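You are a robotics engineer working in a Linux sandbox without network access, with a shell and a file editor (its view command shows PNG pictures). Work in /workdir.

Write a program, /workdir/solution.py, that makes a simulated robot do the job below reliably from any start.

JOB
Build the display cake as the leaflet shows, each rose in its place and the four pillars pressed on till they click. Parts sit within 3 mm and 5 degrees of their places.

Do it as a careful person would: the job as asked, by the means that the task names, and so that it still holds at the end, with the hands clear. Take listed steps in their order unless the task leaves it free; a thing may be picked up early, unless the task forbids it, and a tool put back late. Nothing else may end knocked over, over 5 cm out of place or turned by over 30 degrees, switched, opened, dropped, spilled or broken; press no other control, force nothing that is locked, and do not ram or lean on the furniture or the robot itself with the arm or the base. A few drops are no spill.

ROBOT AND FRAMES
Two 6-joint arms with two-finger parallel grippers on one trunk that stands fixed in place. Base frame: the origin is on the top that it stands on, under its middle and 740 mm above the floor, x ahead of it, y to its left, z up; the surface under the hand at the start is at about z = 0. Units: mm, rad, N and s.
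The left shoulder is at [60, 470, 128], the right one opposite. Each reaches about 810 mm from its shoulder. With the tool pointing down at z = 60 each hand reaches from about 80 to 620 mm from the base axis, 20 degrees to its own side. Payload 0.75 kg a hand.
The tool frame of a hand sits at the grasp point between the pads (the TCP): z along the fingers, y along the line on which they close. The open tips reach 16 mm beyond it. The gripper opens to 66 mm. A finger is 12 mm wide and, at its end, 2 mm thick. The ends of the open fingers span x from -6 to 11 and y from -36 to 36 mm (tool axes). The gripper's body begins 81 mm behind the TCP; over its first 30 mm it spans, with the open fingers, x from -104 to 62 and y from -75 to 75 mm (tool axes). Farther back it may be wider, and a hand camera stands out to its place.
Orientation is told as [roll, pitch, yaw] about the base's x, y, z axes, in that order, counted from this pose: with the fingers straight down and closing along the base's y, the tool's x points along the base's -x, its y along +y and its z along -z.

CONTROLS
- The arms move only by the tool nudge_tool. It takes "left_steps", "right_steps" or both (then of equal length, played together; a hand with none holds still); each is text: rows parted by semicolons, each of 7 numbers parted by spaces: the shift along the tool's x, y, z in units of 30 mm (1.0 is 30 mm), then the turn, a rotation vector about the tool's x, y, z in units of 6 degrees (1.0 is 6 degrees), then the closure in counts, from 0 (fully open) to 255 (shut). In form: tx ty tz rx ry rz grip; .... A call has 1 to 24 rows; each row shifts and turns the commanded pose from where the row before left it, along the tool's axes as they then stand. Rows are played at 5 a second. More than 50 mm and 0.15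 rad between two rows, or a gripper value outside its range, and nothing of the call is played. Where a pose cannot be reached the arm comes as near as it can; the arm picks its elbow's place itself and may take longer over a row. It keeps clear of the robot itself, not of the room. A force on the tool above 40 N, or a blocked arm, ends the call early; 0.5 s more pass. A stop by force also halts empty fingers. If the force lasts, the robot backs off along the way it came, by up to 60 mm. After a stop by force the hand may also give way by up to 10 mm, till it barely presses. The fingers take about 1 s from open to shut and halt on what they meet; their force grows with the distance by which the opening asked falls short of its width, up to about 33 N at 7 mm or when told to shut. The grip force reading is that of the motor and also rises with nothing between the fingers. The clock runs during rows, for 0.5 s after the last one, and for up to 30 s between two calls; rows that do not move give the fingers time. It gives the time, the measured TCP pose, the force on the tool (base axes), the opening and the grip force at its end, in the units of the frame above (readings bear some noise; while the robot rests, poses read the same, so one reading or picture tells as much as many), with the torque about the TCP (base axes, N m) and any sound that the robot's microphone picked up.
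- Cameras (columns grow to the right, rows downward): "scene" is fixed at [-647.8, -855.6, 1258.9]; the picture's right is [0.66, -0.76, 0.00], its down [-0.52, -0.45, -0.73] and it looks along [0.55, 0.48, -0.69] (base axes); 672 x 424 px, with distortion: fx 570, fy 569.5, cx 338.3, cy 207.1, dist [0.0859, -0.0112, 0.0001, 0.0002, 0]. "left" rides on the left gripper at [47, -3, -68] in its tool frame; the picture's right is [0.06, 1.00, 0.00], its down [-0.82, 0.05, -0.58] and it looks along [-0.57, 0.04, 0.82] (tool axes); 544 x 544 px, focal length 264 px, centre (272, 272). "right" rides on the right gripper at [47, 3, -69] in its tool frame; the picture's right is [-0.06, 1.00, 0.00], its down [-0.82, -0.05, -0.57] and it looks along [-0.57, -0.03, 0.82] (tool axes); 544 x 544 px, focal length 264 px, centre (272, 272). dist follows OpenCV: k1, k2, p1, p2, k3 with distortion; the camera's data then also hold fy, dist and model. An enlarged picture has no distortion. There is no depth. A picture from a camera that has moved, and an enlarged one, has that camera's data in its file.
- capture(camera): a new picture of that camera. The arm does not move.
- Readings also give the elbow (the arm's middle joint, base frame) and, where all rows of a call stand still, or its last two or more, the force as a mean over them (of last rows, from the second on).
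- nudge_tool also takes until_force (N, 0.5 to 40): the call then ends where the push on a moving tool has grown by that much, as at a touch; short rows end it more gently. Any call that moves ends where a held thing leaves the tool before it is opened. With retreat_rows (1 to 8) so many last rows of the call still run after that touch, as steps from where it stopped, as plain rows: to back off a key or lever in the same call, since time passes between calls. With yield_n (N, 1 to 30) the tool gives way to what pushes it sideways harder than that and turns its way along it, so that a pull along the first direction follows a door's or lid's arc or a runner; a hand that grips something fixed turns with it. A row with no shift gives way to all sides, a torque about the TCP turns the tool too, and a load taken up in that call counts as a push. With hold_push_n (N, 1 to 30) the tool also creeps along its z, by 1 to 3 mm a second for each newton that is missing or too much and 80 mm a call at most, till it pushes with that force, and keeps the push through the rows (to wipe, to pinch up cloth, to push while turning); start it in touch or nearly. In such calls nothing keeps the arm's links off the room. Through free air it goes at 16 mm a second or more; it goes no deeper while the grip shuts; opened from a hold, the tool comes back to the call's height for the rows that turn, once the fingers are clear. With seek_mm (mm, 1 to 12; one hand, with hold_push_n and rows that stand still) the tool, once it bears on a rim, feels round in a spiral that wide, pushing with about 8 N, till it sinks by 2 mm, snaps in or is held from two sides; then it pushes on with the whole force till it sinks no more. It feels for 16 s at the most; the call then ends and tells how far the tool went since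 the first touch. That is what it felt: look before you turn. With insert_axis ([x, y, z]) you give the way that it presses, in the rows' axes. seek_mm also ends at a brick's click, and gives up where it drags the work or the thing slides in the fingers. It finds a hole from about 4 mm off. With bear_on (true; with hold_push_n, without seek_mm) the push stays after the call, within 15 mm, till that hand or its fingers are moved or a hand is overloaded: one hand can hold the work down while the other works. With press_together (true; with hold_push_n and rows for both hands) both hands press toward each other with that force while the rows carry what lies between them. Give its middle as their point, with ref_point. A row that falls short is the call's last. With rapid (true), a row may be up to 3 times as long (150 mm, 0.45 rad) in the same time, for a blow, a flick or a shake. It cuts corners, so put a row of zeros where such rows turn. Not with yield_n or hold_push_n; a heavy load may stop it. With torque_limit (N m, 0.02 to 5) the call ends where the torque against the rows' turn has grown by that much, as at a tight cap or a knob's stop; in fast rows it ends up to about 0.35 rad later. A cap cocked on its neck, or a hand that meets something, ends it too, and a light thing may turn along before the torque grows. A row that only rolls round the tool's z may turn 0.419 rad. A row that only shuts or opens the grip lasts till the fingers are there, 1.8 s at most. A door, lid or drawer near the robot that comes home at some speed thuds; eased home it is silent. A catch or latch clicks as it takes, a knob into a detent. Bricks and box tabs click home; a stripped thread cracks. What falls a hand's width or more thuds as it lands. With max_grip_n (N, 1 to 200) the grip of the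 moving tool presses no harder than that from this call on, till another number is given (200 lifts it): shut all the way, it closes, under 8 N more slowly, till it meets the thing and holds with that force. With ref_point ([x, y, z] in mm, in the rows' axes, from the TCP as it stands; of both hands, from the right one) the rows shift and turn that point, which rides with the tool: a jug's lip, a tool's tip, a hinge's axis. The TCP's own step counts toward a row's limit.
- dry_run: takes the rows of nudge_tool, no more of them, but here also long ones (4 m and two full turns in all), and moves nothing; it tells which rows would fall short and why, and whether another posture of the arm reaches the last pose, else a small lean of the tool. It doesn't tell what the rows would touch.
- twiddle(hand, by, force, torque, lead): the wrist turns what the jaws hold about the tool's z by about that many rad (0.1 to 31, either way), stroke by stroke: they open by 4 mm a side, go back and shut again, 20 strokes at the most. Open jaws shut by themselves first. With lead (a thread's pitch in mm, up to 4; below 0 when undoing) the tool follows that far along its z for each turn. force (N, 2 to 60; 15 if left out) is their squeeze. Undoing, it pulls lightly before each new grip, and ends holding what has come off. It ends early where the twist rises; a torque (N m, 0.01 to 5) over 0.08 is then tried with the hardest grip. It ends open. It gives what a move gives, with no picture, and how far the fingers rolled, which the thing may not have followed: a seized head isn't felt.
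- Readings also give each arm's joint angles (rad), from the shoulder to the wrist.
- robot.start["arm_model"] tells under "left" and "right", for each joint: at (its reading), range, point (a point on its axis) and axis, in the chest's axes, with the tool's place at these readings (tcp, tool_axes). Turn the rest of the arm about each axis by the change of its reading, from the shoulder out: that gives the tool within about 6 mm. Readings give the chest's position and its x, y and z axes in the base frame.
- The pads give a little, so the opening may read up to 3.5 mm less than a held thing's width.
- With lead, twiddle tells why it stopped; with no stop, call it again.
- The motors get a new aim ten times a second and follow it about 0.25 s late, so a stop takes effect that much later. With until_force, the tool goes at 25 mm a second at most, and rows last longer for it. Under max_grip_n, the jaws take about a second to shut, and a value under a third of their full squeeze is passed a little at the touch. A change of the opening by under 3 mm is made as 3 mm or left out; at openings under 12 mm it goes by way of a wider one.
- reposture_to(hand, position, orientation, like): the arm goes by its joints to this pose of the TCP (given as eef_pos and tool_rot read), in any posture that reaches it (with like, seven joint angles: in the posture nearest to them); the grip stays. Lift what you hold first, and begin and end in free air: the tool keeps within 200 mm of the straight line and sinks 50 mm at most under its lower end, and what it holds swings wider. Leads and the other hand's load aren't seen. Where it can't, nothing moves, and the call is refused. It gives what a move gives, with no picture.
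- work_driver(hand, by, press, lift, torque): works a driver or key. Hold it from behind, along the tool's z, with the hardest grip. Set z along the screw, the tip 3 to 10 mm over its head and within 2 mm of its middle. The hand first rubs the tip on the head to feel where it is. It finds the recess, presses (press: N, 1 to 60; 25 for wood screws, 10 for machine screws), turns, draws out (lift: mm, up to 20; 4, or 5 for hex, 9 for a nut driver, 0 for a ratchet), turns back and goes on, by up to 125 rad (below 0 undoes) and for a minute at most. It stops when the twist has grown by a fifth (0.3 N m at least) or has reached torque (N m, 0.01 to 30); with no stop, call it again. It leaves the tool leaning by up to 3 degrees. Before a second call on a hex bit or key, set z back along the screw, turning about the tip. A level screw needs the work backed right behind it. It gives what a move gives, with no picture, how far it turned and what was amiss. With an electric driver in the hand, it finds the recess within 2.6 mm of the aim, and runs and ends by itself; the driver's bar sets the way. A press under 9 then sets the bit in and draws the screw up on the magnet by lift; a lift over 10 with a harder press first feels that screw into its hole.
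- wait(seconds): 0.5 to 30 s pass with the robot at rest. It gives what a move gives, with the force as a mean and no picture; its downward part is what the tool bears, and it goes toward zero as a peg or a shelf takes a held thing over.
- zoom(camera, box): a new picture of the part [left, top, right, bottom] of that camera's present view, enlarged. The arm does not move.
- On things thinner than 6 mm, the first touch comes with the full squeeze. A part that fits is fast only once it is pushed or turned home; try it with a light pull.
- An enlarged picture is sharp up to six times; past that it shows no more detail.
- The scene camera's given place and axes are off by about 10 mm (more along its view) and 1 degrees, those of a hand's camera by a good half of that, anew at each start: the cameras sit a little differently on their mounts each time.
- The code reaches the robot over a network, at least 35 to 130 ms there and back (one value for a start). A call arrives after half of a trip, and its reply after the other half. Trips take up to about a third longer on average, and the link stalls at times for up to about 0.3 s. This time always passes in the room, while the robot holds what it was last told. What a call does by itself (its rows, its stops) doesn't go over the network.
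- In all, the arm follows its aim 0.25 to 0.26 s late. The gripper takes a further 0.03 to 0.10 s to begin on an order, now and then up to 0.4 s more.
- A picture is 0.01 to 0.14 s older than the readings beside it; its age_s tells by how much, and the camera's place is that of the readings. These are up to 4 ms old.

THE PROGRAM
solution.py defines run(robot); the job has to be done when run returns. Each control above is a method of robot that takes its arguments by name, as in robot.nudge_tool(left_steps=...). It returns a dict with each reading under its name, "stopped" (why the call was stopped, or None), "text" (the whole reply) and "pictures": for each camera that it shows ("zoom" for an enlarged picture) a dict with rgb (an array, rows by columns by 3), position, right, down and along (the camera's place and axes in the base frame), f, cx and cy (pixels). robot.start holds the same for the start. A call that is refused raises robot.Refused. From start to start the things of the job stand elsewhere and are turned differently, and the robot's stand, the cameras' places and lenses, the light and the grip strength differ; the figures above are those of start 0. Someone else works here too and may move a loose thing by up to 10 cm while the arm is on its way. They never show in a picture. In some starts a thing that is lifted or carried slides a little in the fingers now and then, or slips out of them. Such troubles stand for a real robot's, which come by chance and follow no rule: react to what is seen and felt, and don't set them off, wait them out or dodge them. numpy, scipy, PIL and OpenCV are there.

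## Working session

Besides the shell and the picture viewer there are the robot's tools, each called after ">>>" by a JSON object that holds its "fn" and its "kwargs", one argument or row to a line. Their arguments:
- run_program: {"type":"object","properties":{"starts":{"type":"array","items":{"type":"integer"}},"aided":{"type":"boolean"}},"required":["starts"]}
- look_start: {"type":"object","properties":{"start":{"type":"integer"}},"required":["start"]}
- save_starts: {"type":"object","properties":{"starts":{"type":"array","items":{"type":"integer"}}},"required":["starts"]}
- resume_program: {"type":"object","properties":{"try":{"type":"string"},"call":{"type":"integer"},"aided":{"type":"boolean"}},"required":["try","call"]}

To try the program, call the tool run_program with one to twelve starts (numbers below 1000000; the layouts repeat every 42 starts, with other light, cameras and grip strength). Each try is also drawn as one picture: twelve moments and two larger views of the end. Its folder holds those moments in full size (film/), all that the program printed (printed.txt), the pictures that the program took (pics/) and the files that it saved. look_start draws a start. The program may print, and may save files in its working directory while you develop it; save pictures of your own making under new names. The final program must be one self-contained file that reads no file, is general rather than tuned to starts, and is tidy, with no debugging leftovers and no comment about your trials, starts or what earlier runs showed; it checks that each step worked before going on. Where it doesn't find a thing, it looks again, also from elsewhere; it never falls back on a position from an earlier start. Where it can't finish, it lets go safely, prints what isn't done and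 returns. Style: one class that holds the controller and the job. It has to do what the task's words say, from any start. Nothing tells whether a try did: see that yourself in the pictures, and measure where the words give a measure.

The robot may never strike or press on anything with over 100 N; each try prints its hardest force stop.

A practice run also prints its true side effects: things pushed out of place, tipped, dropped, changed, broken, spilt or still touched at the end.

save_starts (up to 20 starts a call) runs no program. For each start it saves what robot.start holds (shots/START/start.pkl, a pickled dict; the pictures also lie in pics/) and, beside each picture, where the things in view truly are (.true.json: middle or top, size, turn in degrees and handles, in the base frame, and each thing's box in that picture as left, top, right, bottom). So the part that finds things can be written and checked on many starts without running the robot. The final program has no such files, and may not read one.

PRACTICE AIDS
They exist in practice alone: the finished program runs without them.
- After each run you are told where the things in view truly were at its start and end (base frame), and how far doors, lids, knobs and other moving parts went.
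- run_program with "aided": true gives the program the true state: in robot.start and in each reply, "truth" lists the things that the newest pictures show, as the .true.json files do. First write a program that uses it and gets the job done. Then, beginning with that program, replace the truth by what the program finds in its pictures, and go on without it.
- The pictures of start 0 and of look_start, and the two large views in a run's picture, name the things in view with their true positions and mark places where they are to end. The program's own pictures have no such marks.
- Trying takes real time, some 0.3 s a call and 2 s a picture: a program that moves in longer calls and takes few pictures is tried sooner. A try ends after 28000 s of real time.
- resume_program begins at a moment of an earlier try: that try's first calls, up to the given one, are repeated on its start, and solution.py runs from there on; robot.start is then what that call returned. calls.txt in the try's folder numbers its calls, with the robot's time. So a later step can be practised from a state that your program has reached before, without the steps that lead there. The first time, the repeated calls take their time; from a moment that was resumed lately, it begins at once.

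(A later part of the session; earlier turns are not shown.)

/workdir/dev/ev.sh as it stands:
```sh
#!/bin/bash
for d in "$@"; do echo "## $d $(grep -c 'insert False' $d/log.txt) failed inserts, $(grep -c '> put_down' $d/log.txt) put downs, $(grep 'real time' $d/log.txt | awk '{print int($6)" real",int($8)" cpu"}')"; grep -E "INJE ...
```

```bash
cd /workdir; cp final_b.py solution.py; sed -n '/===== top tier/,$p' runs/035_start229/log.txt | cut -c1-230; W=170 dev/ev.sh runs/035_start*
```

```text
[745 952 v179] ===== top tier
[754 970 v181]   found top tier [578.8  58.1  -0.1] tilt 0.2 az -161 head 3.4
[754 970 v181] inspect [578.8  58.1  -0.1] tilt 0.2 az -161 head 3.4 
[756 971 v181] plan ('left', True, 40.0, 56.0, 0.71, 'grip', '[19.5 23.6 52.1] tilt 145.0 az -45 head 135.0', 'target', '[353.  -52.5 165. ] tilt 0.0 az 61 head -14.7') 
[767 985 v182] pick (True, 38.1, 4.9) 
[769 986 v183] in hand True 0.86 moved [ 2.2 -2.8 -1.1 -2.6 -5.   0.8] open 38.1
[770 990 v183] NOTE stopped in row 8 (left hand): the held thing left the tool; the commanded pose is now the measured one ['stopped in row 8 (left hand): the held thing left the tool; the commanded pose is now the measured one']
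[770 990 v183] travel failed left [374.59 -29.95 268.16]
[770 990 v183] fit_part None 
[770 990 v183] GIVE UP left 16.7
[775 999 v184]   found top tier [631.   29.8  -0.1] tilt 0.3 az -116 head -0.4
[778 1004 v185]   found top tier [630.8  30.   -0.3] tilt 0.2 az -169 head 3.1
[778 1004 v185] inspect [630.8  30.   -0.3] tilt 0.2 az -169 head 3.1 
[778 1004 v185] plan None 
[778 1004 v185] > push_clear [630.8  30.   -0.3] tilt 0.2 az -169 head 3.1
[786 1021 v185] push_clear None 
[789 1024 v186]   found top tier [648.6  -5.3  -0.2] tilt 0.1 az -79 head -3.4
[789 1024 v186] inspect None 
[793 1028 v187]   found top tier [648.7  -5.   -0.1] tilt 0.3 az -92 head 2.5
[793 1028 v187] inspect [648.7  -5.   -0.1] tilt 0.3 az -92 head 2.5 
[793 1028 v187] plan None 
[793 1028 v187] > push_clear [648.7  -5.   -0.1] tilt 0.3 az -92 head 2.5
[793 1028 v187] push_clear None 
[793 1028 v187] spot_near top tier 0 3 [] 0s
[793 1028 v187] inspect None 
[796 1033 v188]   found top tier [648.8  -5.7  -0.1] tilt 0.2 az -170 head 8.4
[799 1040 v189]   found top tier [648.6  -5.1  -0.1] tilt 0.2 az 153 head -0.6
[799 1040 v189] inspect [648.6  -5.1  -0.1] tilt 0.2 az 153 head -0.6 
[804 1048 v190]   found top tier [648.7  -5.2  -0.1] tilt 0.3 az 63 head -1.7
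[804 1048 v190] inspect [648.7  -5.2  -0.1] tilt 0.3 az 63 head -1.7 
[804 1048 v190] plan None 
[804 1048 v190] > push_clear [648.7  -5.2  -0.1] tilt 0.3 az 63 head -1.7
[804 1048 v190] push_clear None 
[804 1048 v190] spot_near top tier 0 3 [] 0s
[804 1048 v190] inspect None 
[812 1065 v192]   found top tier [648.   -5.6  -0.1] tilt 0.2 az 57 head -8.5
[816 1071 v193]   found top tier [648.6  -5.   -0.1] tilt 0.2 az 3 head -1.9
[816 1071 v193] inspect [648.6  -5.   -0.1] tilt 0.2 az 3 head -1.9 
[816 1071 v193] plan None 
[816 1071 v193] > push_clear [648.6  -5.   -0.1] tilt 0.2 az 3 head -1.9
[816 1071 v193] push_clear None 
[819 1076 v194]   found top tier [648.2  -5.4  -0.5] tilt 0.1 az -18 head 2.5
[819 1076 v194] inspect [648.2  -5.4  -0.5] tilt 0.1 az -18 head 2.5 
[819 1076 v194] plan None 
[819 1076 v194] > push_clear [648.2  -5.4  -0.5] tilt 0.1 az -18 head 2.5
[819 1076 v194] push_clear None 
[822 1078 v195]   found top tier [648.6  -5.   -0.3] tilt 0.2 az 173 head 0.5
[822 1078 v195] inspect [648.6  -5.   -0.3] tilt 0.2 az 173 head 0.5 
[822 1078 v195] plan None 
[822 1078 v195] > push_clear [648.6  -5.   -0.3] tilt 0.2 az 173 head 0.5
[822 1078 v195] push_clear None 
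[826 1084 v196]   found top tier [648.9  -5.   -0.3] tilt 0.0 az -49 head -4.1
[826 1084 v196] inspect [648.9  -5.   -0.3] tilt 0.0 az -49 head -4.1 
[826 1084 v196] plan None 
[826 1084 v196] > push_clear [648.9  -5.   -0.3] tilt 0.0 az -49 head -4.1
[826 1084 v196] push_clear None 
[830 1090 v197]   found top tier [648.8  -5.1  -0.4] tilt 0.2 az 178 head 0.9
[830 1090 v197] inspect [648.8  -5.1  -0.4] tilt 0.2 az 178 head 0.9 
[830 1090 v197] plan None 
[830 1090 v197] > push_clear [648.8  -5.1  -0.4] tilt 0.2 az 178 head 0.9
[830 1090 v197] push_clear None 
[830 1090 v197] spot_near top tier 0 3 [] 0s
[830 1090 v197] inspect None 
[837 1105 v199]   found top tier [647.8  -6.1  -0.1] tilt 0.1 az 109 head -3.8
[841 1111 v200]   found top tier [648.9  -5.   -0.3] tilt 0.3 az 176 head 1.6
[841 1111 v200] inspect [648.9  -5.   -0.3] tilt 0.3 az 176 head 1.6 
[841 1111 v200] plan None 
[841 1111 v200] > push_clear [648.9  -5.   -0.3] tilt 0.3 az 176 head 1.6
[841 1111 v200] push_clear None 
[841 1111 v200] add top tier False
[842 1115 v200] real time 1562.2706761360168 cpu 94.543546438
[842 1115 v200] SAVED end
## runs/035_start217 0 failed inserts, 3 put downs, 1885 real 105 cpu
[38 74 v11] cake not seen left
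[77 158 v23] prepare True misfit 40.152369141132255
[118 253 v34]   lost yellow rose [556.9 261.9   1.9] tilt 55.0 az -158 head -157.6
## runs/035_start223 0 failed inserts, 2 put downs, 1730 real 107 cpu
[56 108 v16] cake not seen right
[79 156 v23] prepare True misfit 46.457011963973635
[413 588 v104] pick (False, 33.0, 0.0) 
[483 672 v120] inspect None 
## runs/035_start224 0 failed inserts, 2 put downs, 1823 real 140 cpu
[12 21 v3] cake not seen left
[78 144 v23] cake not seen left
[81 148 v24] prepare True misfit 159.75625240220106
[120 234 v35]   lost white rose [143.4 116.8   2.3] tilt 55.0 az 32 head 31.3
[153 287 v43] > follow_cake [348.6 -48.4   0. ] tilt 0.0 az 0 head -0.1
[166 321 v45] follow_cake [266.4 -58.2   0. ] tilt 0.0 az 0 head -0.6 
[478 678 v121] not permitted right [ 207.6 -352.5   18.7] tilt 138.9 az 107 head 106.8
[480 679 v121] not permitted right [ 205.1 -344.4   19.8] tilt 148.9 az 107 head 106.8
## runs/035_start225 0 failed inserts, 6 put downs, 2068 real 117 cpu
[6 9 v1] cake not seen left
[9 12 v2] cake not seen left
[12 15 v3] cake not seen left
[15 19 v4] cake not seen left
[18 23 v5] cake not seen left
[21 26 v6] cake not seen left
[98 183 v29] prepare True misfit 175.8218531797175
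## runs/035_start226 0 failed inserts, 4 put downs, 1909 real 109 cpu
[12 20 v3] cake not seen left
[80 153 v23] prepare True misfit 46.45651357810101
[139 291 v39] inspect None 
[246 417 v61] spot_near pink rose 1 3 [] 2s
## runs/035_start227 0 failed inserts, 4 put downs, 1840 real 102 cpu
[48 91 v14] cake not seen right
[51 95 v15] cake not seen right
[79 154 v23] prepare True misfit 73.64628254255253
[877 1106 v193] GIVE UP left 36.9
## runs/035_start228 0 failed inserts, 2 put downs, 1839 real 106 cpu
[26 48 v7] cake not seen left
[83 160 v23] prepare True misfit 43.45717984510365
## runs/035_start229 1 failed inserts, 1 put downs, 1562 real 94 cpu
[83 152 v23] prepare True misfit 47.90933579552815
[602 786 v146] not permitted right [ 239.  -469.6   17.5] tilt 138.9 az -67 head -67.2
[604 787 v146] not permitted right [ 242.3 -477.3   18.7] tilt 148.9 az -67 head -67.2
[770 990 v183] NOTE stopped in row 8 (left hand): the held thing left the tool; the commanded pose is now the measured one ['stopped in row 8 (left hand): the held thing 
[770 990 v183] travel failed left [374.59 -29.95 268.16]
[770 990 v183] GIVE UP left 16.7
[778 1004 v185] plan None 
[778 1004 v185] > push_clear [630.8  30.   -0.3] tilt 0.2 az -169 head 3.1
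[786 1021 v185] push_clear None 
[789 1024 v186] inspect None 
[793 1028 v187] plan None 
[793 1028 v187] > push_clear [648.7  -5.   -0.1] tilt 0.3 az -92 head 2.5
[793 1028 v187] push_clear None 
[793 1028 v187] spot_near top tier 0 3 [] 0s
[793 1028 v187] inspect None 
[804 1048 v190] plan None 
[804 1048 v190] > push_clear [648.7  -5.2  -0.1] tilt 0.3 az 63 head -1.7
[804 1048 v190] push_clear None 
[804 1048 v190] spot_near top tier 0 3 [] 0s
[804 1048 v190] inspect None 
[816 1071 v193] plan None 
[816 1071 v193] > push_clear [648.6  -5.   -0.1] tilt 0.2 az 3 head -1.9
[816 1071 v193] push_clear None 
[819 1076 v194] plan None 
[819 1076 v194] > push_clear [648.2  -5.4  -0.5] tilt 0.1 az -18 head 2.5
[819 1076 v194] push_clear None 
[822 1078 v195] plan None 
[822 1078 v195] > push_clear [648.6  -5.   -0.3] tilt 0.2 az 173 head 0.5
[822 1078 v195] push_clear None 
[826 1084 v196] plan None 
[826 1084 v196] > push_clear [648.9  -5.   -0.3] tilt 0.0 az -49 head -4.1
[826 1084 v196] push_clear None 
[830 1090 v197] plan None 
[830 1090 v197] > push_clear [648.8  -5.1  -0.4] tilt 0.2 az 178 head 0.9
[830 1090 v197] push_clear None 
[830 1090 v197] spot_near top tier 0 3 [] 0s
[830 1090 v197] inspect None 
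[841 1111 v200] plan None 
[841 1111 v200] > push_clear [648.9  -5.   -0.3] tilt 0.3 az 176 head 1.6
[841 1111 v200] push_clear None 
[841 1111 v200] add top tier False
## runs/035_start230 1 failed inserts, 1 put downs, 1823 real 100 cpu
[79 160 v23] prepare True misfit 47.390192101190266
[610 817 v147] pick (False, 32.9, 0.1) 
[616 824 v149] spot_near pillar 2 3 [] 1s
[616 824 v149] inspect None 
## runs/035_start231 1 failed inserts, 2 put downs, 1882 real 106 cpu
[48 90 v14] cake not seen right
[79 151 v23] prepare True misfit 169.19097263035536
## runs/035_start232 0 failed inserts, 6 put downs, 2049 real 124 cpu
[78 151 v23] prepare True misfit 174.3938987737116
[246 405 v61] NOTE stopped in row 23 (left hand): the held thing left the tool; the commanded pose is now the measured one ['heard: thud', 'stopped in row 23 (left hand):
[246 405 v61] travel failed left [232.17   9.78 149.97]
[246 405 v61] GIVE UP left 13.0
[278 452 v68] NOTE stopped in row 4 (left hand): the held thing left the tool; the commanded pose is now the measured one ['stopped in row 4 (left hand): the held thing l
[278 452 v68] in hand False 0.98 moved [-0. -0.  0.  0.  0.  0.] open 19.0
[278 452 v68] GIVE UP left 19.0
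[595 835 v132] not permitted right [ 221.5 -464.5   19.1] tilt 138.8 az -97 head -96.7
[597 836 v132] not permitted right [ 220.6 -472.8   20.3] tilt 148.8 az -96 head -96.6
[1021 1327 v215] NOTE stopped in row 4 (left hand): the held thing left the tool; the commanded pose is now the measured one ['stopped in row 4 (left hand): the held thin
[1021 1327 v215] in hand False 0.83 moved [ 0.  0. -0.  0.  0.  0.] open 17.7
[1021 1327 v215] GIVE UP left 17.7
## runs/035_start233 0 failed inserts, 4 put downs, 2070 real 112 cpu
[82 159 v23] prepare True misfit 41.31246161148145
[431 600 v104] pick (False, 32.9, 0.0) 
[500 682 v120] spot_near pillar 2 3 [] 1s
[500 682 v120] inspect None 
[835 1097 v192] NOTE stopped in row 5 (left hand): the held thing left the tool; the commanded pose is now the measured one ['stopped in row 5 (left hand): the held thing
[835 1097 v192] travel failed left [320.55 -53.11 267.9 ]
[835 1097 v192] GIVE UP left 8.6
[872 1146 v201] GIVE UP left 36.7
[933 1230 v211] travel failed left [375.33 -22.5  257.57]
[950 1251 v219] GIVE UP left 36.5
```

View /workdir/runs/035_start229/film.png

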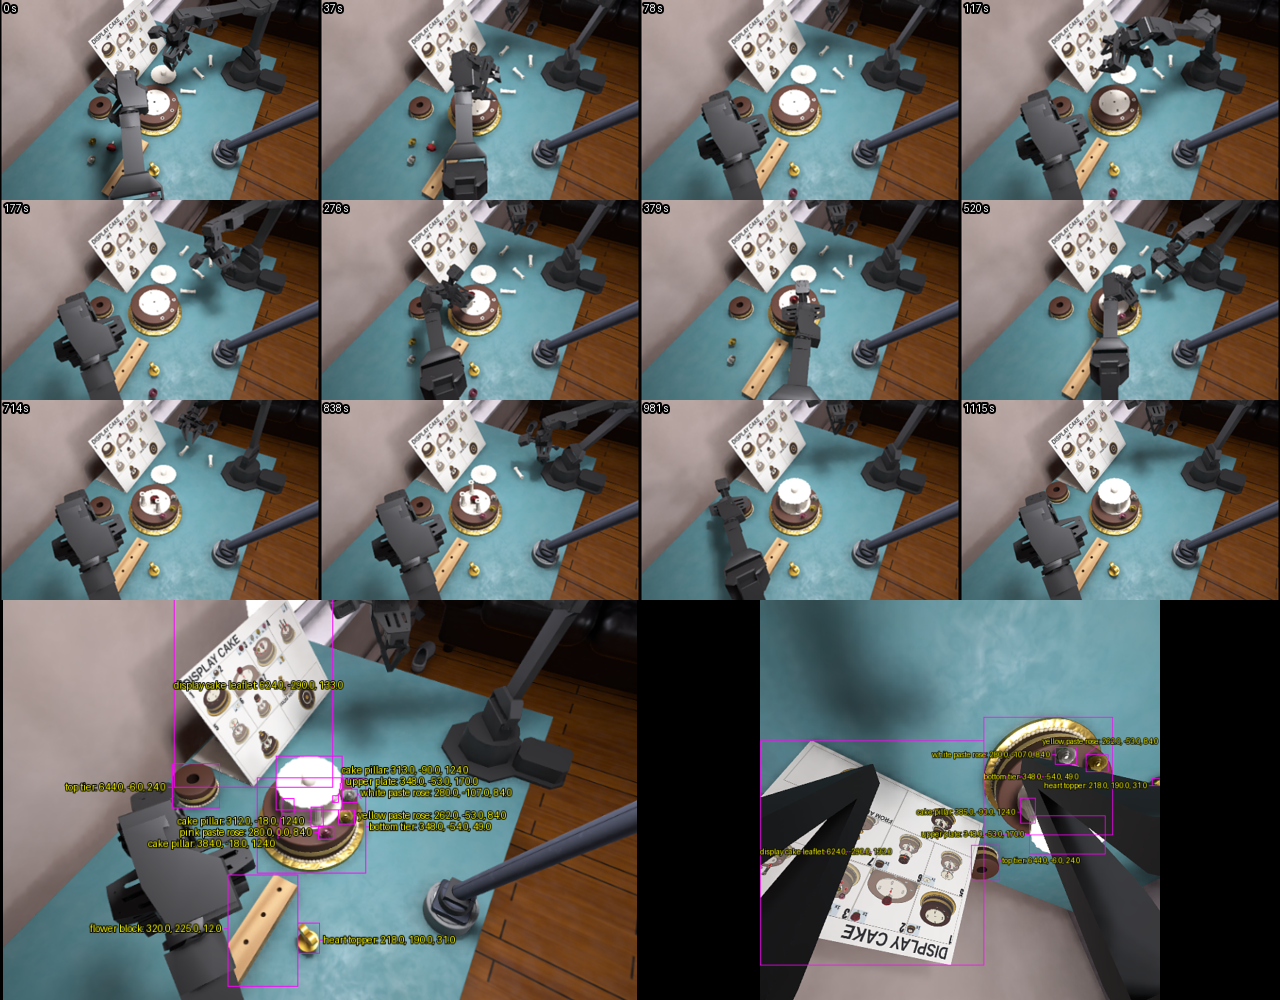

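```bash
cd /workdir; sed -n 1,117p solution.py; sed -n 142,158p solution.py; sed -n 896,1098p solution.py
```

```text
"""Builds the display cake with two arms, guided by the two hand cameras.

The arms are first calibrated on the bottom tier. Every part is then found by
fitting its outline to pictures, picked up, measured again in the hand, put in
its place and checked there. Lengths are in mm and poses are 4x4 matrices.
"""
import itertools
from types import SimpleNamespace as Record

import cv2
import numpy as np
from scipy import ndimage
from scipy.optimize import least_squares
from scipy.sparse.csgraph import dijkstra
from scipy.spatial.distance import cdist
from scipy.spatial.transform import Rotation

# ------------------------------------------------------------------ geometry

X, Y, Z = 0, 1, 2
DEG = np.pi / 180
DOWN = np.diag([-1.0, 1.0, -1.0, 1.0])


def turn(axis, angle):
    """Pose(s) turned about a coordinate axis."""
    angle = np.asarray(angle, float)
    pose = np.tile(np.eye(4), angle.shape + (1, 1))
    i, j = (axis + 1) % 3, (axis + 2) % 3
    pose[..., i, i] = pose[..., j, j] = np.cos(angle)
    pose[..., j, i] = np.sin(angle)
    pose[..., i, j] = -np.sin(angle)
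    return pose


def shift(x=0.0, y=0.0, z=0.0):
    """Pose(s) shifted along the coordinate axes."""
    offset = np.stack(np.broadcast_arrays(x, y, z), -1)
    pose = np.tile(np.eye(4), offset.shape[:-1] + (1, 1))
    pose[..., :3, 3] = offset
    return pose


def twist(step):
    """Pose from a shift and a rotation vector."""
    pose = np.eye(4)
    pose[:3, :3] = cv2.Rodrigues(np.array(step[3:6], float))[0]
    pose[:3, 3] = step[:3]
    return pose


def untwist(pose):
    """Shift and rotation vector of pose(s)."""
    rotation = Rotation.from_matrix(pose[..., :3, :3]).as_rotvec()
    return np.concatenate([pose[..., :3, 3], rotation], -1)


def inverse(pose):
    return np.linalg.inv(pose)


def carry(pose, points):
    """Points (n, 3) given in the frame(s) of pose, in the outer frame."""
    return np.asarray(points, float) @ np.swapaxes(pose[..., :3, :3], -1, -2) + pose[..., None, :3, 3]


def length(vectors):
    return np.linalg.norm(vectors, axis=-1)


def unit(vectors):
    return vectors / (length(vectors)[..., None] + 1e-12)


def grid(*axes):
    """All combinations of the given values, as one flat array for each axis."""
    return [a.ravel() for a in np.meshgrid(*axes, indexing="ij")]


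def among(item, items):
    return any(item is other for other in items)


def apart(first, last, lever):
    """Distance between poses; a turn counts as the way that it makes at a lever (mm)."""
    return length(untwist(inverse(first) @ last) * (1, 1, 1, lever, lever, lever))


def between(first, last, count):
    """Poses on the straight way from first to last, without first."""
    step = untwist(inverse(first) @ last)
    return np.array([first @ twist(step * t) for t in np.arange(1, count + 1) / count])


# ---------------------------------------------------------------------- arms

HANDS = ("left", "right")
OTHER = {"left": "right", "right": "left"}
SIDE = {"left": -1.0, "right": 1.0}
SHOULDER = {"left": np.array([60, 470, 127.9]), "right": np.array([60, -470, 127.9])}
ELBOW, FOREARM, HAND_LENGTH = (59.55, 0.0, 300.0), 300.0, 199.7
JOINT_LOW = np.array([-1.2, -1.5, 0.55, -2.9, 0.18, -2.95])
JOINT_HIGH = np.array([1.33, 1.15, 2.8, 2.9, 2.1, 2.95])
JOINT_MARGIN = np.array([0.25, 0.25, 0.4, 0.25, 0.25, 0.25])
# How far each joint stops short of its aim (rad), and how stiff it is (N mm per rad).
JOINT_FRICTION = np.array([3.0, 9.0, 7.0, 2.0, 3.5, 2.0]) * 1e-3
JOINT_STIFFNESS = np.array([43.0, 265.0, 227.0, 10.0, 37.0, 10.0]) * 1e3
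# How much each joint counts toward the length of a way, and toward the variety of postures.
JOINT_WEIGHT = np.array([1.0, 1.0, 0.8, 0.3, 0.4, 0.2])
POSTURE_WEIGHT = np.array([2.0, 1.5, 1.0, 0.8, 1.0, 0.6])
# How large an arm's errors may be: six joint offsets, shift and tilt of its
# base, shift and turn of its camera.
ERROR_SPREAD = np.array([0.05] * 6 + [3.0] * 3 + [0.007] * 2 + [4.0] * 3 + [0.01] * 3)
CALIBRATION_VIEWS = 10
FULL_OPENING = 66.0
# Gaps from this width on all count as free.
FAR = 30.0
def finger_balls(opening):
    """Balls (x, y, z, radius) that fill the two fingers, in the tool frame."""
    depth, across, side = grid([1.5, 6, 11, 17, 24, 32, 42, 53, 65, 77, 88], (-1, 1), (-1, 1))
    radius = np.clip(1 + 0.14 * depth, 1.5, 10)
    half_width = np.clip(6 + 0.316 * depth, 11 * across, 30)
    return np.stack([across * (half_width - radius), side * (opening / 2 + 0.09 * depth + radius),
                     16 - depth, radius], 1)


# Balls (x, y, z, radius) that fill the gripper's body with its camera, the upper arm and the forearm.
HAND_BALLS = np.array([(x, y, -96, 18) for x in (-10, 10) for y in (-60, -30, 0, 30, 60)]
                      + [(x, y, z, 15) for x, z in ((-96, -111), (-78, -119)) for y in (-10, 10)]
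                      + [(47, 0, -68, 14), (-50, 0, -128, 18), (0, 0, -130, 34), (0, 0, -165, 34),
                         (0, 0, -200, 42)], float)
UPPER_BALLS = np.array([(0, 0, z, 32) for z in (150, 200, 250)] + [(15, 0, 300, 38), (60, 0, 300, 38)], float)
FORE_BALLS = np.array([(0, 0, z, 34) for z in (60, 110, 160, 210, 260)], float)

    # --- collisions

    def balls(self, hand, joints, opening=None):
        """Centres (..., n, 3) and radii of balls that fill an arm: load, fingers, hand, links.

        With an opening given, the hand is taken to be empty.
        """
        upper, fore, tool = self.links(hand, joints)
        fingers = finger_balls(opening or self.opening[hand])
        groups = [(tool, fingers), (tool, HAND_BALLS), (fore, FORE_BALLS), (upper, UPPER_BALLS)]
        if self.held[hand] and not opening:
            groups.insert(0, (tool @ self.held[hand].pose, shape_balls(self.held[hand].shape)))
        return (np.concatenate([carry(pose, b[:, :3]) for pose, b in groups], -2),
                np.concatenate([b[:, 3] + 4 * (b[:, 3] > 12) for _, b in groups]))

    def thing_gaps(self, centres, radii, skip=()):
        """For each piece of each thing, how far each set of balls (n, balls, 3) is from it."""
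        gaps = []
        for item in self.things:
            if among(item, skip):
                continue
            local = carry(inverse(item.pose), centres)
            low = np.min([p.middle - p.half for p in item.shape], 0) - FAR
            high = np.max([p.middle + p.half for p in item.shape], 0) + FAR
            rows, columns = np.nonzero(np.all((local > low - radii[:, None]) & (local < high + radii[:, None]), -1))
            for solid in item.shape if len(rows) else ():
                gap = np.full(len(centres), FAR)
                np.minimum.at(gap, rows, depth_outside(solid, local[rows, columns]) - radii[columns])
                gaps.append(gap)
        return gaps

    def other_balls(self, hand):
        """Balls that fill the other arm, also in the postures that it is about to take."""
        other = OTHER[hand]
        joints = np.vstack([self.joints[other]] + (self.claim[other] or []))
        centres, radii = self.balls(other, joints)
        return centres.reshape(-1, 3), np.tile(radii, len(joints))

    def gaps(self, hand, joints, opening=None, skip=()):
        """Distances (obstacles, n) from the arm at joints (n, 6) to the table and all else.

        With an opening given, a grip is being planned: the load and the other arm are left out.
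        """
        centres, radii = self.balls(hand, joints, opening)
        walls = np.minimum(self.table[1, :2] - centres[..., :2], centres[..., Y:Z] - self.table[0, Y]).min(-1)
        gaps = [(centres[..., Z] - radii).min(1), (walls - radii).min(1) - 5]
        gaps += self.thing_gaps(centres, radii, skip)
        links = len(FORE_BALLS) + len(UPPER_BALLS)
        own = length(centres[:, :-links - 3, None] - centres[:, None, -links:])
        gaps.append((own - radii[:-links - 3, None] - radii[-links:]).min((1, 2)) + 8)
        if not opening:
            others, sizes = self.other_balls(hand)
            room = cdist(centres.reshape(-1, 3), others) - sizes
            gaps.append((room.min(1).reshape(len(joints), -1) - radii).min(1) - 5)
        return np.array(gaps)

    def strain(self, hand, tools, least=1.0, **options):
        """How awkward each tool pose is; infinite where it is out of reach or collides."""
        joints = self.joints_for(hand, tools).reshape(-1, 6)
        room = np.minimum(joints - JOINT_LOW, JOINT_HIGH - joints)
        cost, inside = np.full(len(joints), np.inf), room.min(1) > 0.015
        if inside.any():
            gaps = self.gaps(hand, joints[inside], **options)
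            awkward = (np.sum(np.maximum(1 - gaps / 16, 0) ** 2, 0) * 2
                       + np.sum(np.maximum(1 - room[inside] / JOINT_MARGIN, 0) ** 2, 1)
                       + 0.1 * joints[inside, 3] ** 2 + 0.03 * joints[inside, 5] ** 2)
            cost[inside] = np.where(gaps.min(0) >= least, awkward, np.inf)
        return cost.reshape(tools.shape[:-2])

    # --- motion

    def rows(self, hand, path):
        """The rows that take a hand's command through these joint angles, as an argument of nudge_tool."""
        poses = arm_links(hand, np.vstack([self.command[hand], path]))[2]
        steps = untwist(inverse(poses[:-1]) @ poses[1:]) / np.repeat([30, 6 * DEG], 3)
        return {hand + "_steps": "; ".join(" ".join(f"{v:.5f}" for v in step) + f" {self.closure[hand]}"
                                           for step in steps)}

    def joint_line(self, hand, first, last, step):
        """Joint angles from first to last, with the tool moving about step (mm) between them."""
        probes = self.tool(hand, np.linspace(first, last, 9))
        moves = untwist(inverse(probes[:-1]) @ probes[1:])
        way = 8 * max(length(moves[:, :3]).max(), 260 * length(moves[:, 3:]).max())
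        count = int(max(way, 220 * abs(last - first).max()) / step) + 1
        return np.linspace(first, last, count + 1)[1:]

    def play(self, hand, path, **options):
        """Plays commanded joint angles; tells whether the arm got through them."""
        for start in range(0, len(path), 24):
            rows = path[start:start + 24]
            try:
                self.note(self.robot.nudge_tool(**self.rows(hand, rows), **options))
            except self.robot.Refused:
                return False
            self.command[hand] = rows[-1]
            if self.reply["stopped"] or "out of reach" in self.reply["text"]:
                self.command[hand], self.trim[hand] = self.joints[hand], np.zeros(6)
                return False
        return True

    def permits(self, hand, tools):
        """Whether the robot's own guard lets the tool come to the last of these poses by way of the others."""
        goals = np.clip(self.joints_for(hand, tools), JOINT_LOW, JOINT_HIGH)
        path = np.vstack([np.linspace(self.command[hand], goals[0], 9)[1:], goals[1:]])
        return f" {len(path)} (row" not in self.robot.dry_run(**self.rows(hand, path))["text"]

    def drive(self, hand, joints, step=30):
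        """Moves the joints in a straight line to these readings."""
        return self.play(hand, self.joint_line(hand, self.command[hand], joints + self.trim[hand], step))

    def steer(self, hand, tool, step=12):
        """One short, straight move to a tool pose, allowing for the joints' friction."""
        now, goal = self.tool(hand), self.joints_for(hand, tool)
        count = int(apart(now, tool, 200) / step) + 1
        lead = self.trim[hand] + JOINT_FRICTION * np.tanh((goal - self.joints[hand]) / 0.002)
        done = self.play(hand, self.joints_for(hand, between(now, tool, count)) + lead)
        if done:
            self.trim[hand] = self.trim[hand] + 0.7 * np.clip(goal - self.joints[hand], -0.02, 0.02)
        return done

    def settle(self, hand, tool, within):
        """Steers to a tool pose until the fingers, or the foot of what they hold, are within that many mm.

        Height counts less than the way across. Tells whether nothing stopped the arm.
        """
        def is_there():
            now, goal = self.tool(hand) @ tip, tool @ tip
            return length(np.r_[(now - goal)[:3, 3] * (1, 1, 0.35), 25 * untwist(inverse(now) @ goal)[3:]]) < within

        tip = self.held[hand].pose if self.held[hand] else np.eye(4)
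        for _ in range(10):
            if is_there() and self.is_moving and within <= 1:
                self.rest(0.7)
            if is_there():
                break
            if not self.steer(hand, tool):
                return False
        return True

    def route(self, hand, goal):
        """Joint angles of the corners of a free way to the goal, or None."""
        start = self.joints[hand]
        ends = np.array([start, goal])
        tools = self.tool(hand, ends)
        at_ends = self.gaps(hand, ends) - 1
        if at_ends[:, 1].min() < -1.5 or np.any((goal < JOINT_LOW - 0.05) | (goal > JOINT_HIGH + 0.03)):
            return None
        raised = self.joints_for(hand, shift(z=[[30], [70], [130], [200]]) @ tools).reshape(-1, 6)
        for count in (0, 40, 200, 200, 200, 200):
            scattered = start + (goal - start) * self.random.random((count, 1))
            scattered += self.random.normal((0, -0.3, 0, 0, 0, 0), (0.4, 0.35, 0.4, 0.4, 0.4, 0.4), (count, 6))
            nodes = np.clip(np.vstack([raised, scattered]), JOINT_LOW + 0.02, JOINT_HIGH - 0.02)
            nodes = np.vstack([ends, nodes[self.gaps(hand, nodes).min(0) > 12]])
            costs = cdist(nodes * JOINT_WEIGHT, nodes * JOINT_WEIGHT) + 0.15
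            free = set()
            for _ in range(60):
                before, chain = dijkstra(costs, indices=0, return_predecessors=True)[1], [1]
                while chain[0] > 0:
                    chain.insert(0, before[chain[0]])
                if chain[0] < 0:
                    break
                for a, b in set(zip(chain, chain[1:])) - free:
                    line = self.joint_line(hand, nodes[a], nodes[b], 12)
                    away = cdist(self.tool(hand, line)[:, :3, 3], tools[:, :3, 3])
                    gaps = self.gaps(hand, line)
                    if (np.any(gaps.min(0) < np.minimum((at_ends.min(0) + 0.2 * away).min(1), 22))
                            or np.any(gaps[0] < np.minimum((at_ends[0] + 0.5 * away).min(1), 90))):
                        costs[a, b] = costs[b, a] = 0
                        break
                    free.add((a, b))
                else:
                    return nodes[chain[1:]]
        return None

    def travel(self, hand, tool):
        """Takes the tool to a pose by a free way; tells whether it got there."""
        corners = self.route(hand, self.joints_for(hand, tool))
        if corners is None:
            return False
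        return all(self.drive(hand, joints, 20 if self.held[hand] else 32) for joints in corners)

    def grip(self, hand, opening, force=200):
        self.closure[hand] = int(np.clip(255 * (1 - opening / FULL_OPENING), 0, 255))
        self.play(hand, np.array([self.command[hand]] * 2), max_grip_n=force)

    def rest(self, seconds):
        self.note(self.robot.wait(seconds=seconds))
        self.is_moving = False

    def park(self, hand):
        """Draws a hand back over its own side of the table, well above everything."""
        swing, reach, height = grid([20, 0, 35], [260, 220, 300], [330, 380])
        swing = SIDE[hand] * swing * DEG
        tools = shift(*SHOULDER[hand][:2], height) @ turn(Z, swing) @ shift(x=reach) @ DOWN
        if length(tools[:, :3, 3] - self.tool(hand)[:3, 3]).min() < 25:
            return True
        order = np.argsort(self.strain(hand, tools, 15))
        if not any(self.travel(hand, tool) for tool in tools[order[:3]]):
            return False
        if self.closure[hand] and not self.held[hand]:
            self.grip(hand, FULL_OPENING)
        return True
```

```bash
cd /workdir; sed -n 1146,1365p solution.py; sed -n 1448,1482p solution.py
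```

```text
    def aims(self, hand, point, distance, elevation, azimuth, roll, pitch):
        """Tool poses from which the camera sees a point (angles in degrees)."""
        return (shift(*point) @ turn(Z, azimuth * DEG) @ turn(Y, (elevation - 90) * DEG) @ shift(z=distance) @ DOWN
                @ turn(Z, (90 + roll) * DEG) @ turn(X, pitch * DEG) @ inverse(self.eye(hand)))

    # --- calibration

    def find_cake(self, hand, sightings):
        """Looks at the middle of the table, and ever farther from it, until a view shows the cake."""
        for spread in range(0, 120, 10):
            point = np.r_[self.random.normal(self.cake.pose[:2, 3] if self.cake else (310, 0), spread), 60]
            tools = self.aims(hand, point, *grid([330, 380], [55, 70], SIDE[hand] * np.r_[30:80:15], [0], [16]))
            costs = self.strain(hand, tools, 25)
            if (np.isfinite(costs.min()) and self.travel(hand, tools[costs.argmin()])
                    and self.sight_cake(self.look(hand), sightings)):
                return True
        return False

    def calibrate(self, hand, sightings):
        """Looks at the cake from many postures and learns the arm's errors from that."""
        low, high = (190, 30, -180, -70, -8), (380, 88, 180, 70, 14)
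        drawn = self.random.uniform(low, high, (1500, 5)).T
        tools = self.aims(hand, self.cake.pose[:3, 3] + (0, 0, 70), *drawn)
        tools = tools[self.strain(hand, tools, 25) < 1.2]
        postures, chosen = self.joints_for(hand, tools), [self.joints[hand]]
        for _ in range(CALIBRATION_VIEWS):
            chosen.append(postures[cdist(postures * POSTURE_WEIGHT, np.array(chosen) * POSTURE_WEIGHT).min(1).argmax()])
        tools = list(self.tool(hand, np.array(chosen[1:])))
        while tools:
            away = length((self.joints_for(hand, np.array(tools)) - self.joints[hand]) * JOINT_WEIGHT)
            if self.travel(hand, tools.pop(away.argmin())):
                known = sum(s.hand == hand for s in sightings) > 2
                self.sight_cake(self.look(hand, self.cake.pose[:3, 3] + (0, 0, 60), 280 if known else 350), sightings)
        return sum(s.hand == hand for s in sightings) >= 5

    def sight_cake(self, view, sightings):
        """Measures the cake in a view, if it is seen, and brings arms and cake into line with all such views."""
        view = self.mask(view, skip=self.things)
        pose = measure_cake(view, self.cake and self.cake.pose)
        if pose is None:
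            return False
        if not any(s.hand == view.hand for s in sightings):
            self.balance[view.hand] = self.balance[view.hand] * white_balance(view, pose)
        if not self.cake:
            self.cake = thing("bottom tier", standing(pose))
        sightings.append(Record(hand=view.hand, joints=view.joints[view.hand], cake=inverse(view.pose) @ pose))
        start, top = self.cake.pose, shift(z=PLATE_TOP)

        def residuals(x):
            self.errors = dict(zip(HANDS, x[:34].reshape(2, 17) * ERROR_SPREAD))
            self.cake.pose = start @ shift(x[34], x[35]) @ turn(Z, x[36] / 100)
            gaps = [x[:34]]
            for hand in {s.hand for s in sightings}:
                joints, cakes = map(np.array, zip(*[(s.joints, s.cake) for s in sightings if s.hand == hand]))
                off = untwist(inverse(self.cake.pose @ top) @ self.tool(hand, joints) @ self.eye(hand) @ cakes @ top)
                off = (off / (0.25, 0.25, 0.3, 0.002, 0.002, 0.0015)).ravel()
                gaps.append(off / (1 + off ** 2 / 9) ** 0.25)
            return np.concatenate(gaps)

        guess = np.r_[np.ravel([self.errors[hand] / ERROR_SPREAD for hand in HANDS]), 0, 0, 0]
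        self.misfit = np.sum(residuals(least_squares(residuals, guess, max_nfev=12).x) ** 2)
        return True

    # --- getting to know the table

    def prepare(self):
        """Calibrates both arms on the cake; begins anew if the views disagree, as when it is moved meanwhile."""
        for hand in HANDS:
            self.grip(hand, FULL_OPENING)
        for limit in (300, 600, np.inf):
            self.cake, self.errors, sightings = None, {hand: np.zeros(17) for hand in HANDS}, []
            if (all(self.park(OTHER[hand]) and self.find_cake(hand, sightings) and self.calibrate(hand, sightings)
                    for hand in HANDS) and self.park("right") and self.find_cake("left", sightings)
                    and self.misfit < limit):
                self.things.append(self.cake)
                self.built.append(self.cake)
                return True
        return False

    def known(self, *kinds):
        return [item for item in self.things if item.kind in kinds]

    def forget(self, items):
        self.things = [item for item in self.things if not among(item, items)]

    def on_table(self, points):
        low = np.maximum(self.table[0] + 15, (-20, -np.inf))
        return np.all((points[..., :2] > low) & (points[..., :2] < self.table[1] - 15), -1)

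    def take_viewpoint(self, hand, point, distance, elevation, azimuth=(-180, 180), pitch=(0, 10), across=None,
                       clear=20, skip=()):
        """Moves a hand to where its camera has a free sight, clear mm wide, of a point.

        The ranges are in mm and degrees; across is an azimuth to look square to, as far as can be.
        """
        low, high = np.transpose([distance, elevation, azimuth, (-40, 40), pitch])
        drawn = self.random.uniform(low, high, (900, 5)).T
        tools = self.aims(hand, point, *drawn)
        costs = self.strain(hand, tools, 10) + 0.3 * length((self.joints_for(hand, tools) - self.joints[hand])
                                                            * JOINT_WEIGHT)
        if across is not None:
            costs += 1.5 * np.cos((drawn[2] - across) * DEG) ** 2
        good = np.argsort(costs)[:min(np.isfinite(costs).sum(), 150)]
        if not len(good):
            return False
        costs = costs[good] + 3 * self.blocked(hand, tools[good], point, clear, skip)
        return any(self.travel(hand, tool) for tool in tools[good[np.argsort(costs)[:3]]])

    def blocked(self, hand, tools, point, clear, skip):
        """How far (0 to 1 and more) things and the other arm reach into the sight of a point."""
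        eyes = (tools @ self.eye(hand))[:, :3, 3]
        share = np.linspace(0.08, 0.9, 20)
        line, radii = point + share[:, None] * (eyes - point)[:, None], clear * (1 - share)
        others, sizes = self.other_balls(hand)
        arm = (cdist(line.reshape(-1, 3), others[sizes > 0]) - sizes[sizes > 0]).min(1).reshape(len(eyes), -1)
        gaps = self.thing_gaps(line, radii, [*skip, *self.known("unknown")]) + [(arm - radii).min(1)]
        return np.sum(np.maximum(-np.array(gaps), 0), 0) / clear

    def overview(self, hand, x, y):
        """A wide view of the table round a point, or None."""
        if self.take_viewpoint(hand, np.array([x, y, 20.0]), (310, 380), (60, 88), pitch=(8, 18), clear=80):
            return self.look(hand)
        return None

    def loose(self, *kinds):
        return [item for item in self.known(*kinds or LOOSE) if not among(item, self.built)]

    def missing(self, kind):
        return LOOSE[kind].count - len(self.known(kind)) - sum(bool(h) and h.kind == kind for h in self.held.values())

    def adopt(self, fits):
        """Adds the best of these finds to the known things, as long as such things are missing."""
        for fit in sorted(fits, key=lambda fit: -fit.score):
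            middle = middle_of(fit.shape, fit.pose)
            if self.missing(fit.kind) and all(length(middle - middle_of(item.shape, item.pose)) > 18
                                              for item in self.loose() + self.known(fit.kind)):
                self.things.append(fit)

    def collect(self, views):
        """Adds to the known things all the missing ones that these views show on the table or in the block."""
        for kind in filter(self.missing, LOOSE):
            masked = [self.mask(view, skip=self.known("unknown")) for view in views]
            fits = [fit for i, view in enumerate(masked)
                    for fit in spot(view, masked[:i] + masked[i + 1:], kind, self.on_table)]
            self.adopt(fits + self.spot_in_block(views, kind))

    def spot_in_block(self, views, kind):
        """Finds of a rose that stands in one of the holes along the block's middle line."""
        fits = []
        for block in self.known("block") if kind.endswith("rose") else ():
            for pose in standing(block.pose) @ shift(0, np.linspace(-100, 100, 17), BLOCK_TOP - STEM):
                tried = [judge([view], kind, pose, ON_SURFACE) for view in self.showing(views, thing(kind, pose))]
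                fits += [fit for fit in tried if fit.score > 0.6 and abs((inverse(pose) @ fit.pose)[X, 3]) < 5]
        return fits

    def showing(self, views, item):
        """Those of the views that have a free sight of a thing, with a mark on what is in front of it."""
        middle = middle_of(item.shape, item.pose)
        masked = [self.mask(view, middle, [item, *self.known("unknown")]) for view in views
                  if abs(project(view, middle)[0] / len(view.rgb) - 0.5).max() < 0.5]
        return [view for view in masked if shows(view, item.shape, item.pose)]

    def spot_near(self, views, kind, points):
        """Finds of a thing that lies on or leans against others, near one of some points of their surfaces."""
        bare = [self.mask(view, skip=self.known(*TOPS)) for view in views]
        guesses = [guess for point in points for view in bare
                   for guess in guesses_near(view, kind, point + (0, 0, 15), point[Z])[:3]]
        fits = []
        for _, pose in sorted(guesses, key=lambda guess: -guess[0])[:40]:
            masked = self.showing(views, thing(kind, pose))
            if len(masked) > 1:
                fits.append(judge(masked, kind, pose, LEANING))
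        core = [(0, 0, 0.7 * corners(SHAPES[kind])[:, Z].max())]
        return [fit for fit in fits if fit.score > 0.55
                and np.min(self.thing_gaps(carry(fit.pose[None], core), np.zeros(1)), initial=FAR) > 0]

    def review(self, views):
        """Brings the loose things up to date with views: someone may have moved them."""
        for item in self.loose():
            masked = self.showing(views, item)
            if masked:
                fit = judge(masked, item.kind, item.pose, ON_SURFACE)
                item.pose = fit.pose
                if fit.score < 0.5:
                    self.forget([item])
        self.collect(views)

    def survey(self):
        """Finds the table's edges, the leaflet and the loose things."""
        views = []
        for hand in HANDS:
            for x, y in ((140, 140), (190, 340), (400, 400), (450, 190)):
                views.append(self.overview(hand, x, -SIDE[hand] * y))
            self.park(hand)
        views = [self.mask(view, skip=self.known("unknown")) for view in views if view]
        self.table = table_limits(views)
        leaflet = spot_leaflet(views, self.cake.pose[X, 3], self.table[1, X] - 60)
        if leaflet is None:
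            return False
        self.things.append(thing("leaflet", leaflet))
        self.collect(views)
        self.forget(self.known("unknown"))
        return True

    def read_leaflet(self):
        """The order of the small roses, or None."""
        leaflet = self.known("leaflet")[0]
        panel = carry(leaflet.pose, [(0, -105, 55)])[0]
        hand = "left" if panel[Y] > 0 else "right"
        facing = heading(leaflet.pose) / DEG
        for _ in range(5):
            if self.take_viewpoint(hand, panel, (220, 330), (25, 55), (facing - 35, facing + 35), clear=50,
                                   skip=[leaflet]):
                order = read_rose_order(self.look(hand, panel, 200), leaflet.pose)
                if order:
                    return order
        return None

    # --- finding a part

    # --- choosing a grip

    def grip_costs(self, hand, tools, opening, lift, skip=(), least=1.5):
        """How awkward it is to grip a part with the tool at these poses, and to lift it from there."""
        options = dict(opening=opening, skip=skip, least=least)
        costs = self.strain(hand, tools, **options)
        free = np.isfinite(costs)
        if free.any():
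            costs[free] += 0.5 * self.strain(hand, shift(z=lift) @ tools[free], **options)
            for tool, penalty in self.barred[hand]:
                costs[free] += 1 / (1 / penalty + (apart(tool, tools[free], 50) / 20) ** 4)
        return costs

    def takes(self, item, source, is_final):
        """The best ways to pick a part up from a pose, for each hand and family of grips."""
        found = []
        for hand, family in itertools.product(HANDS, HANDLING[item.kind].grips):
            if is_final and not family.is_final:
                continue
            costs = family.costs[:, None] + self.grip_costs(hand, source @ family.tools, family.opening, LIFT, [item])
            ways = [way for way in np.argsort(costs.min(1))[:16] if np.isfinite(costs[way].min())]
            if ways:
                found.append(Record(hand=hand, family=family, tools=family.tools[ways], costs=costs[ways].min(1),
                                    grips=family.tools[ways, costs[ways].argmin(1)], is_final=is_final))
        return found

    def best_move(self, item, takes, target):
        """Of these ways to pick a part up, the best one to bring it to a pose; or None."""
        moves, lift = [], HANDLING[item.kind].depth + HOVER
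        for take in takes:
            costs = self.grip_costs(take.hand, target @ take.tools, take.family.opening, lift, [item])
            costs += take.costs[:, None]
            way, spin = np.unravel_index(costs.argmin(), costs.shape)
            moves.append(Record(hand=take.hand, family=take.family, grip=take.grips[way], is_final=take.is_final,
                                target=target @ take.tools[way, spin] @ inverse(take.grips[way]), cost=costs.min()))
```

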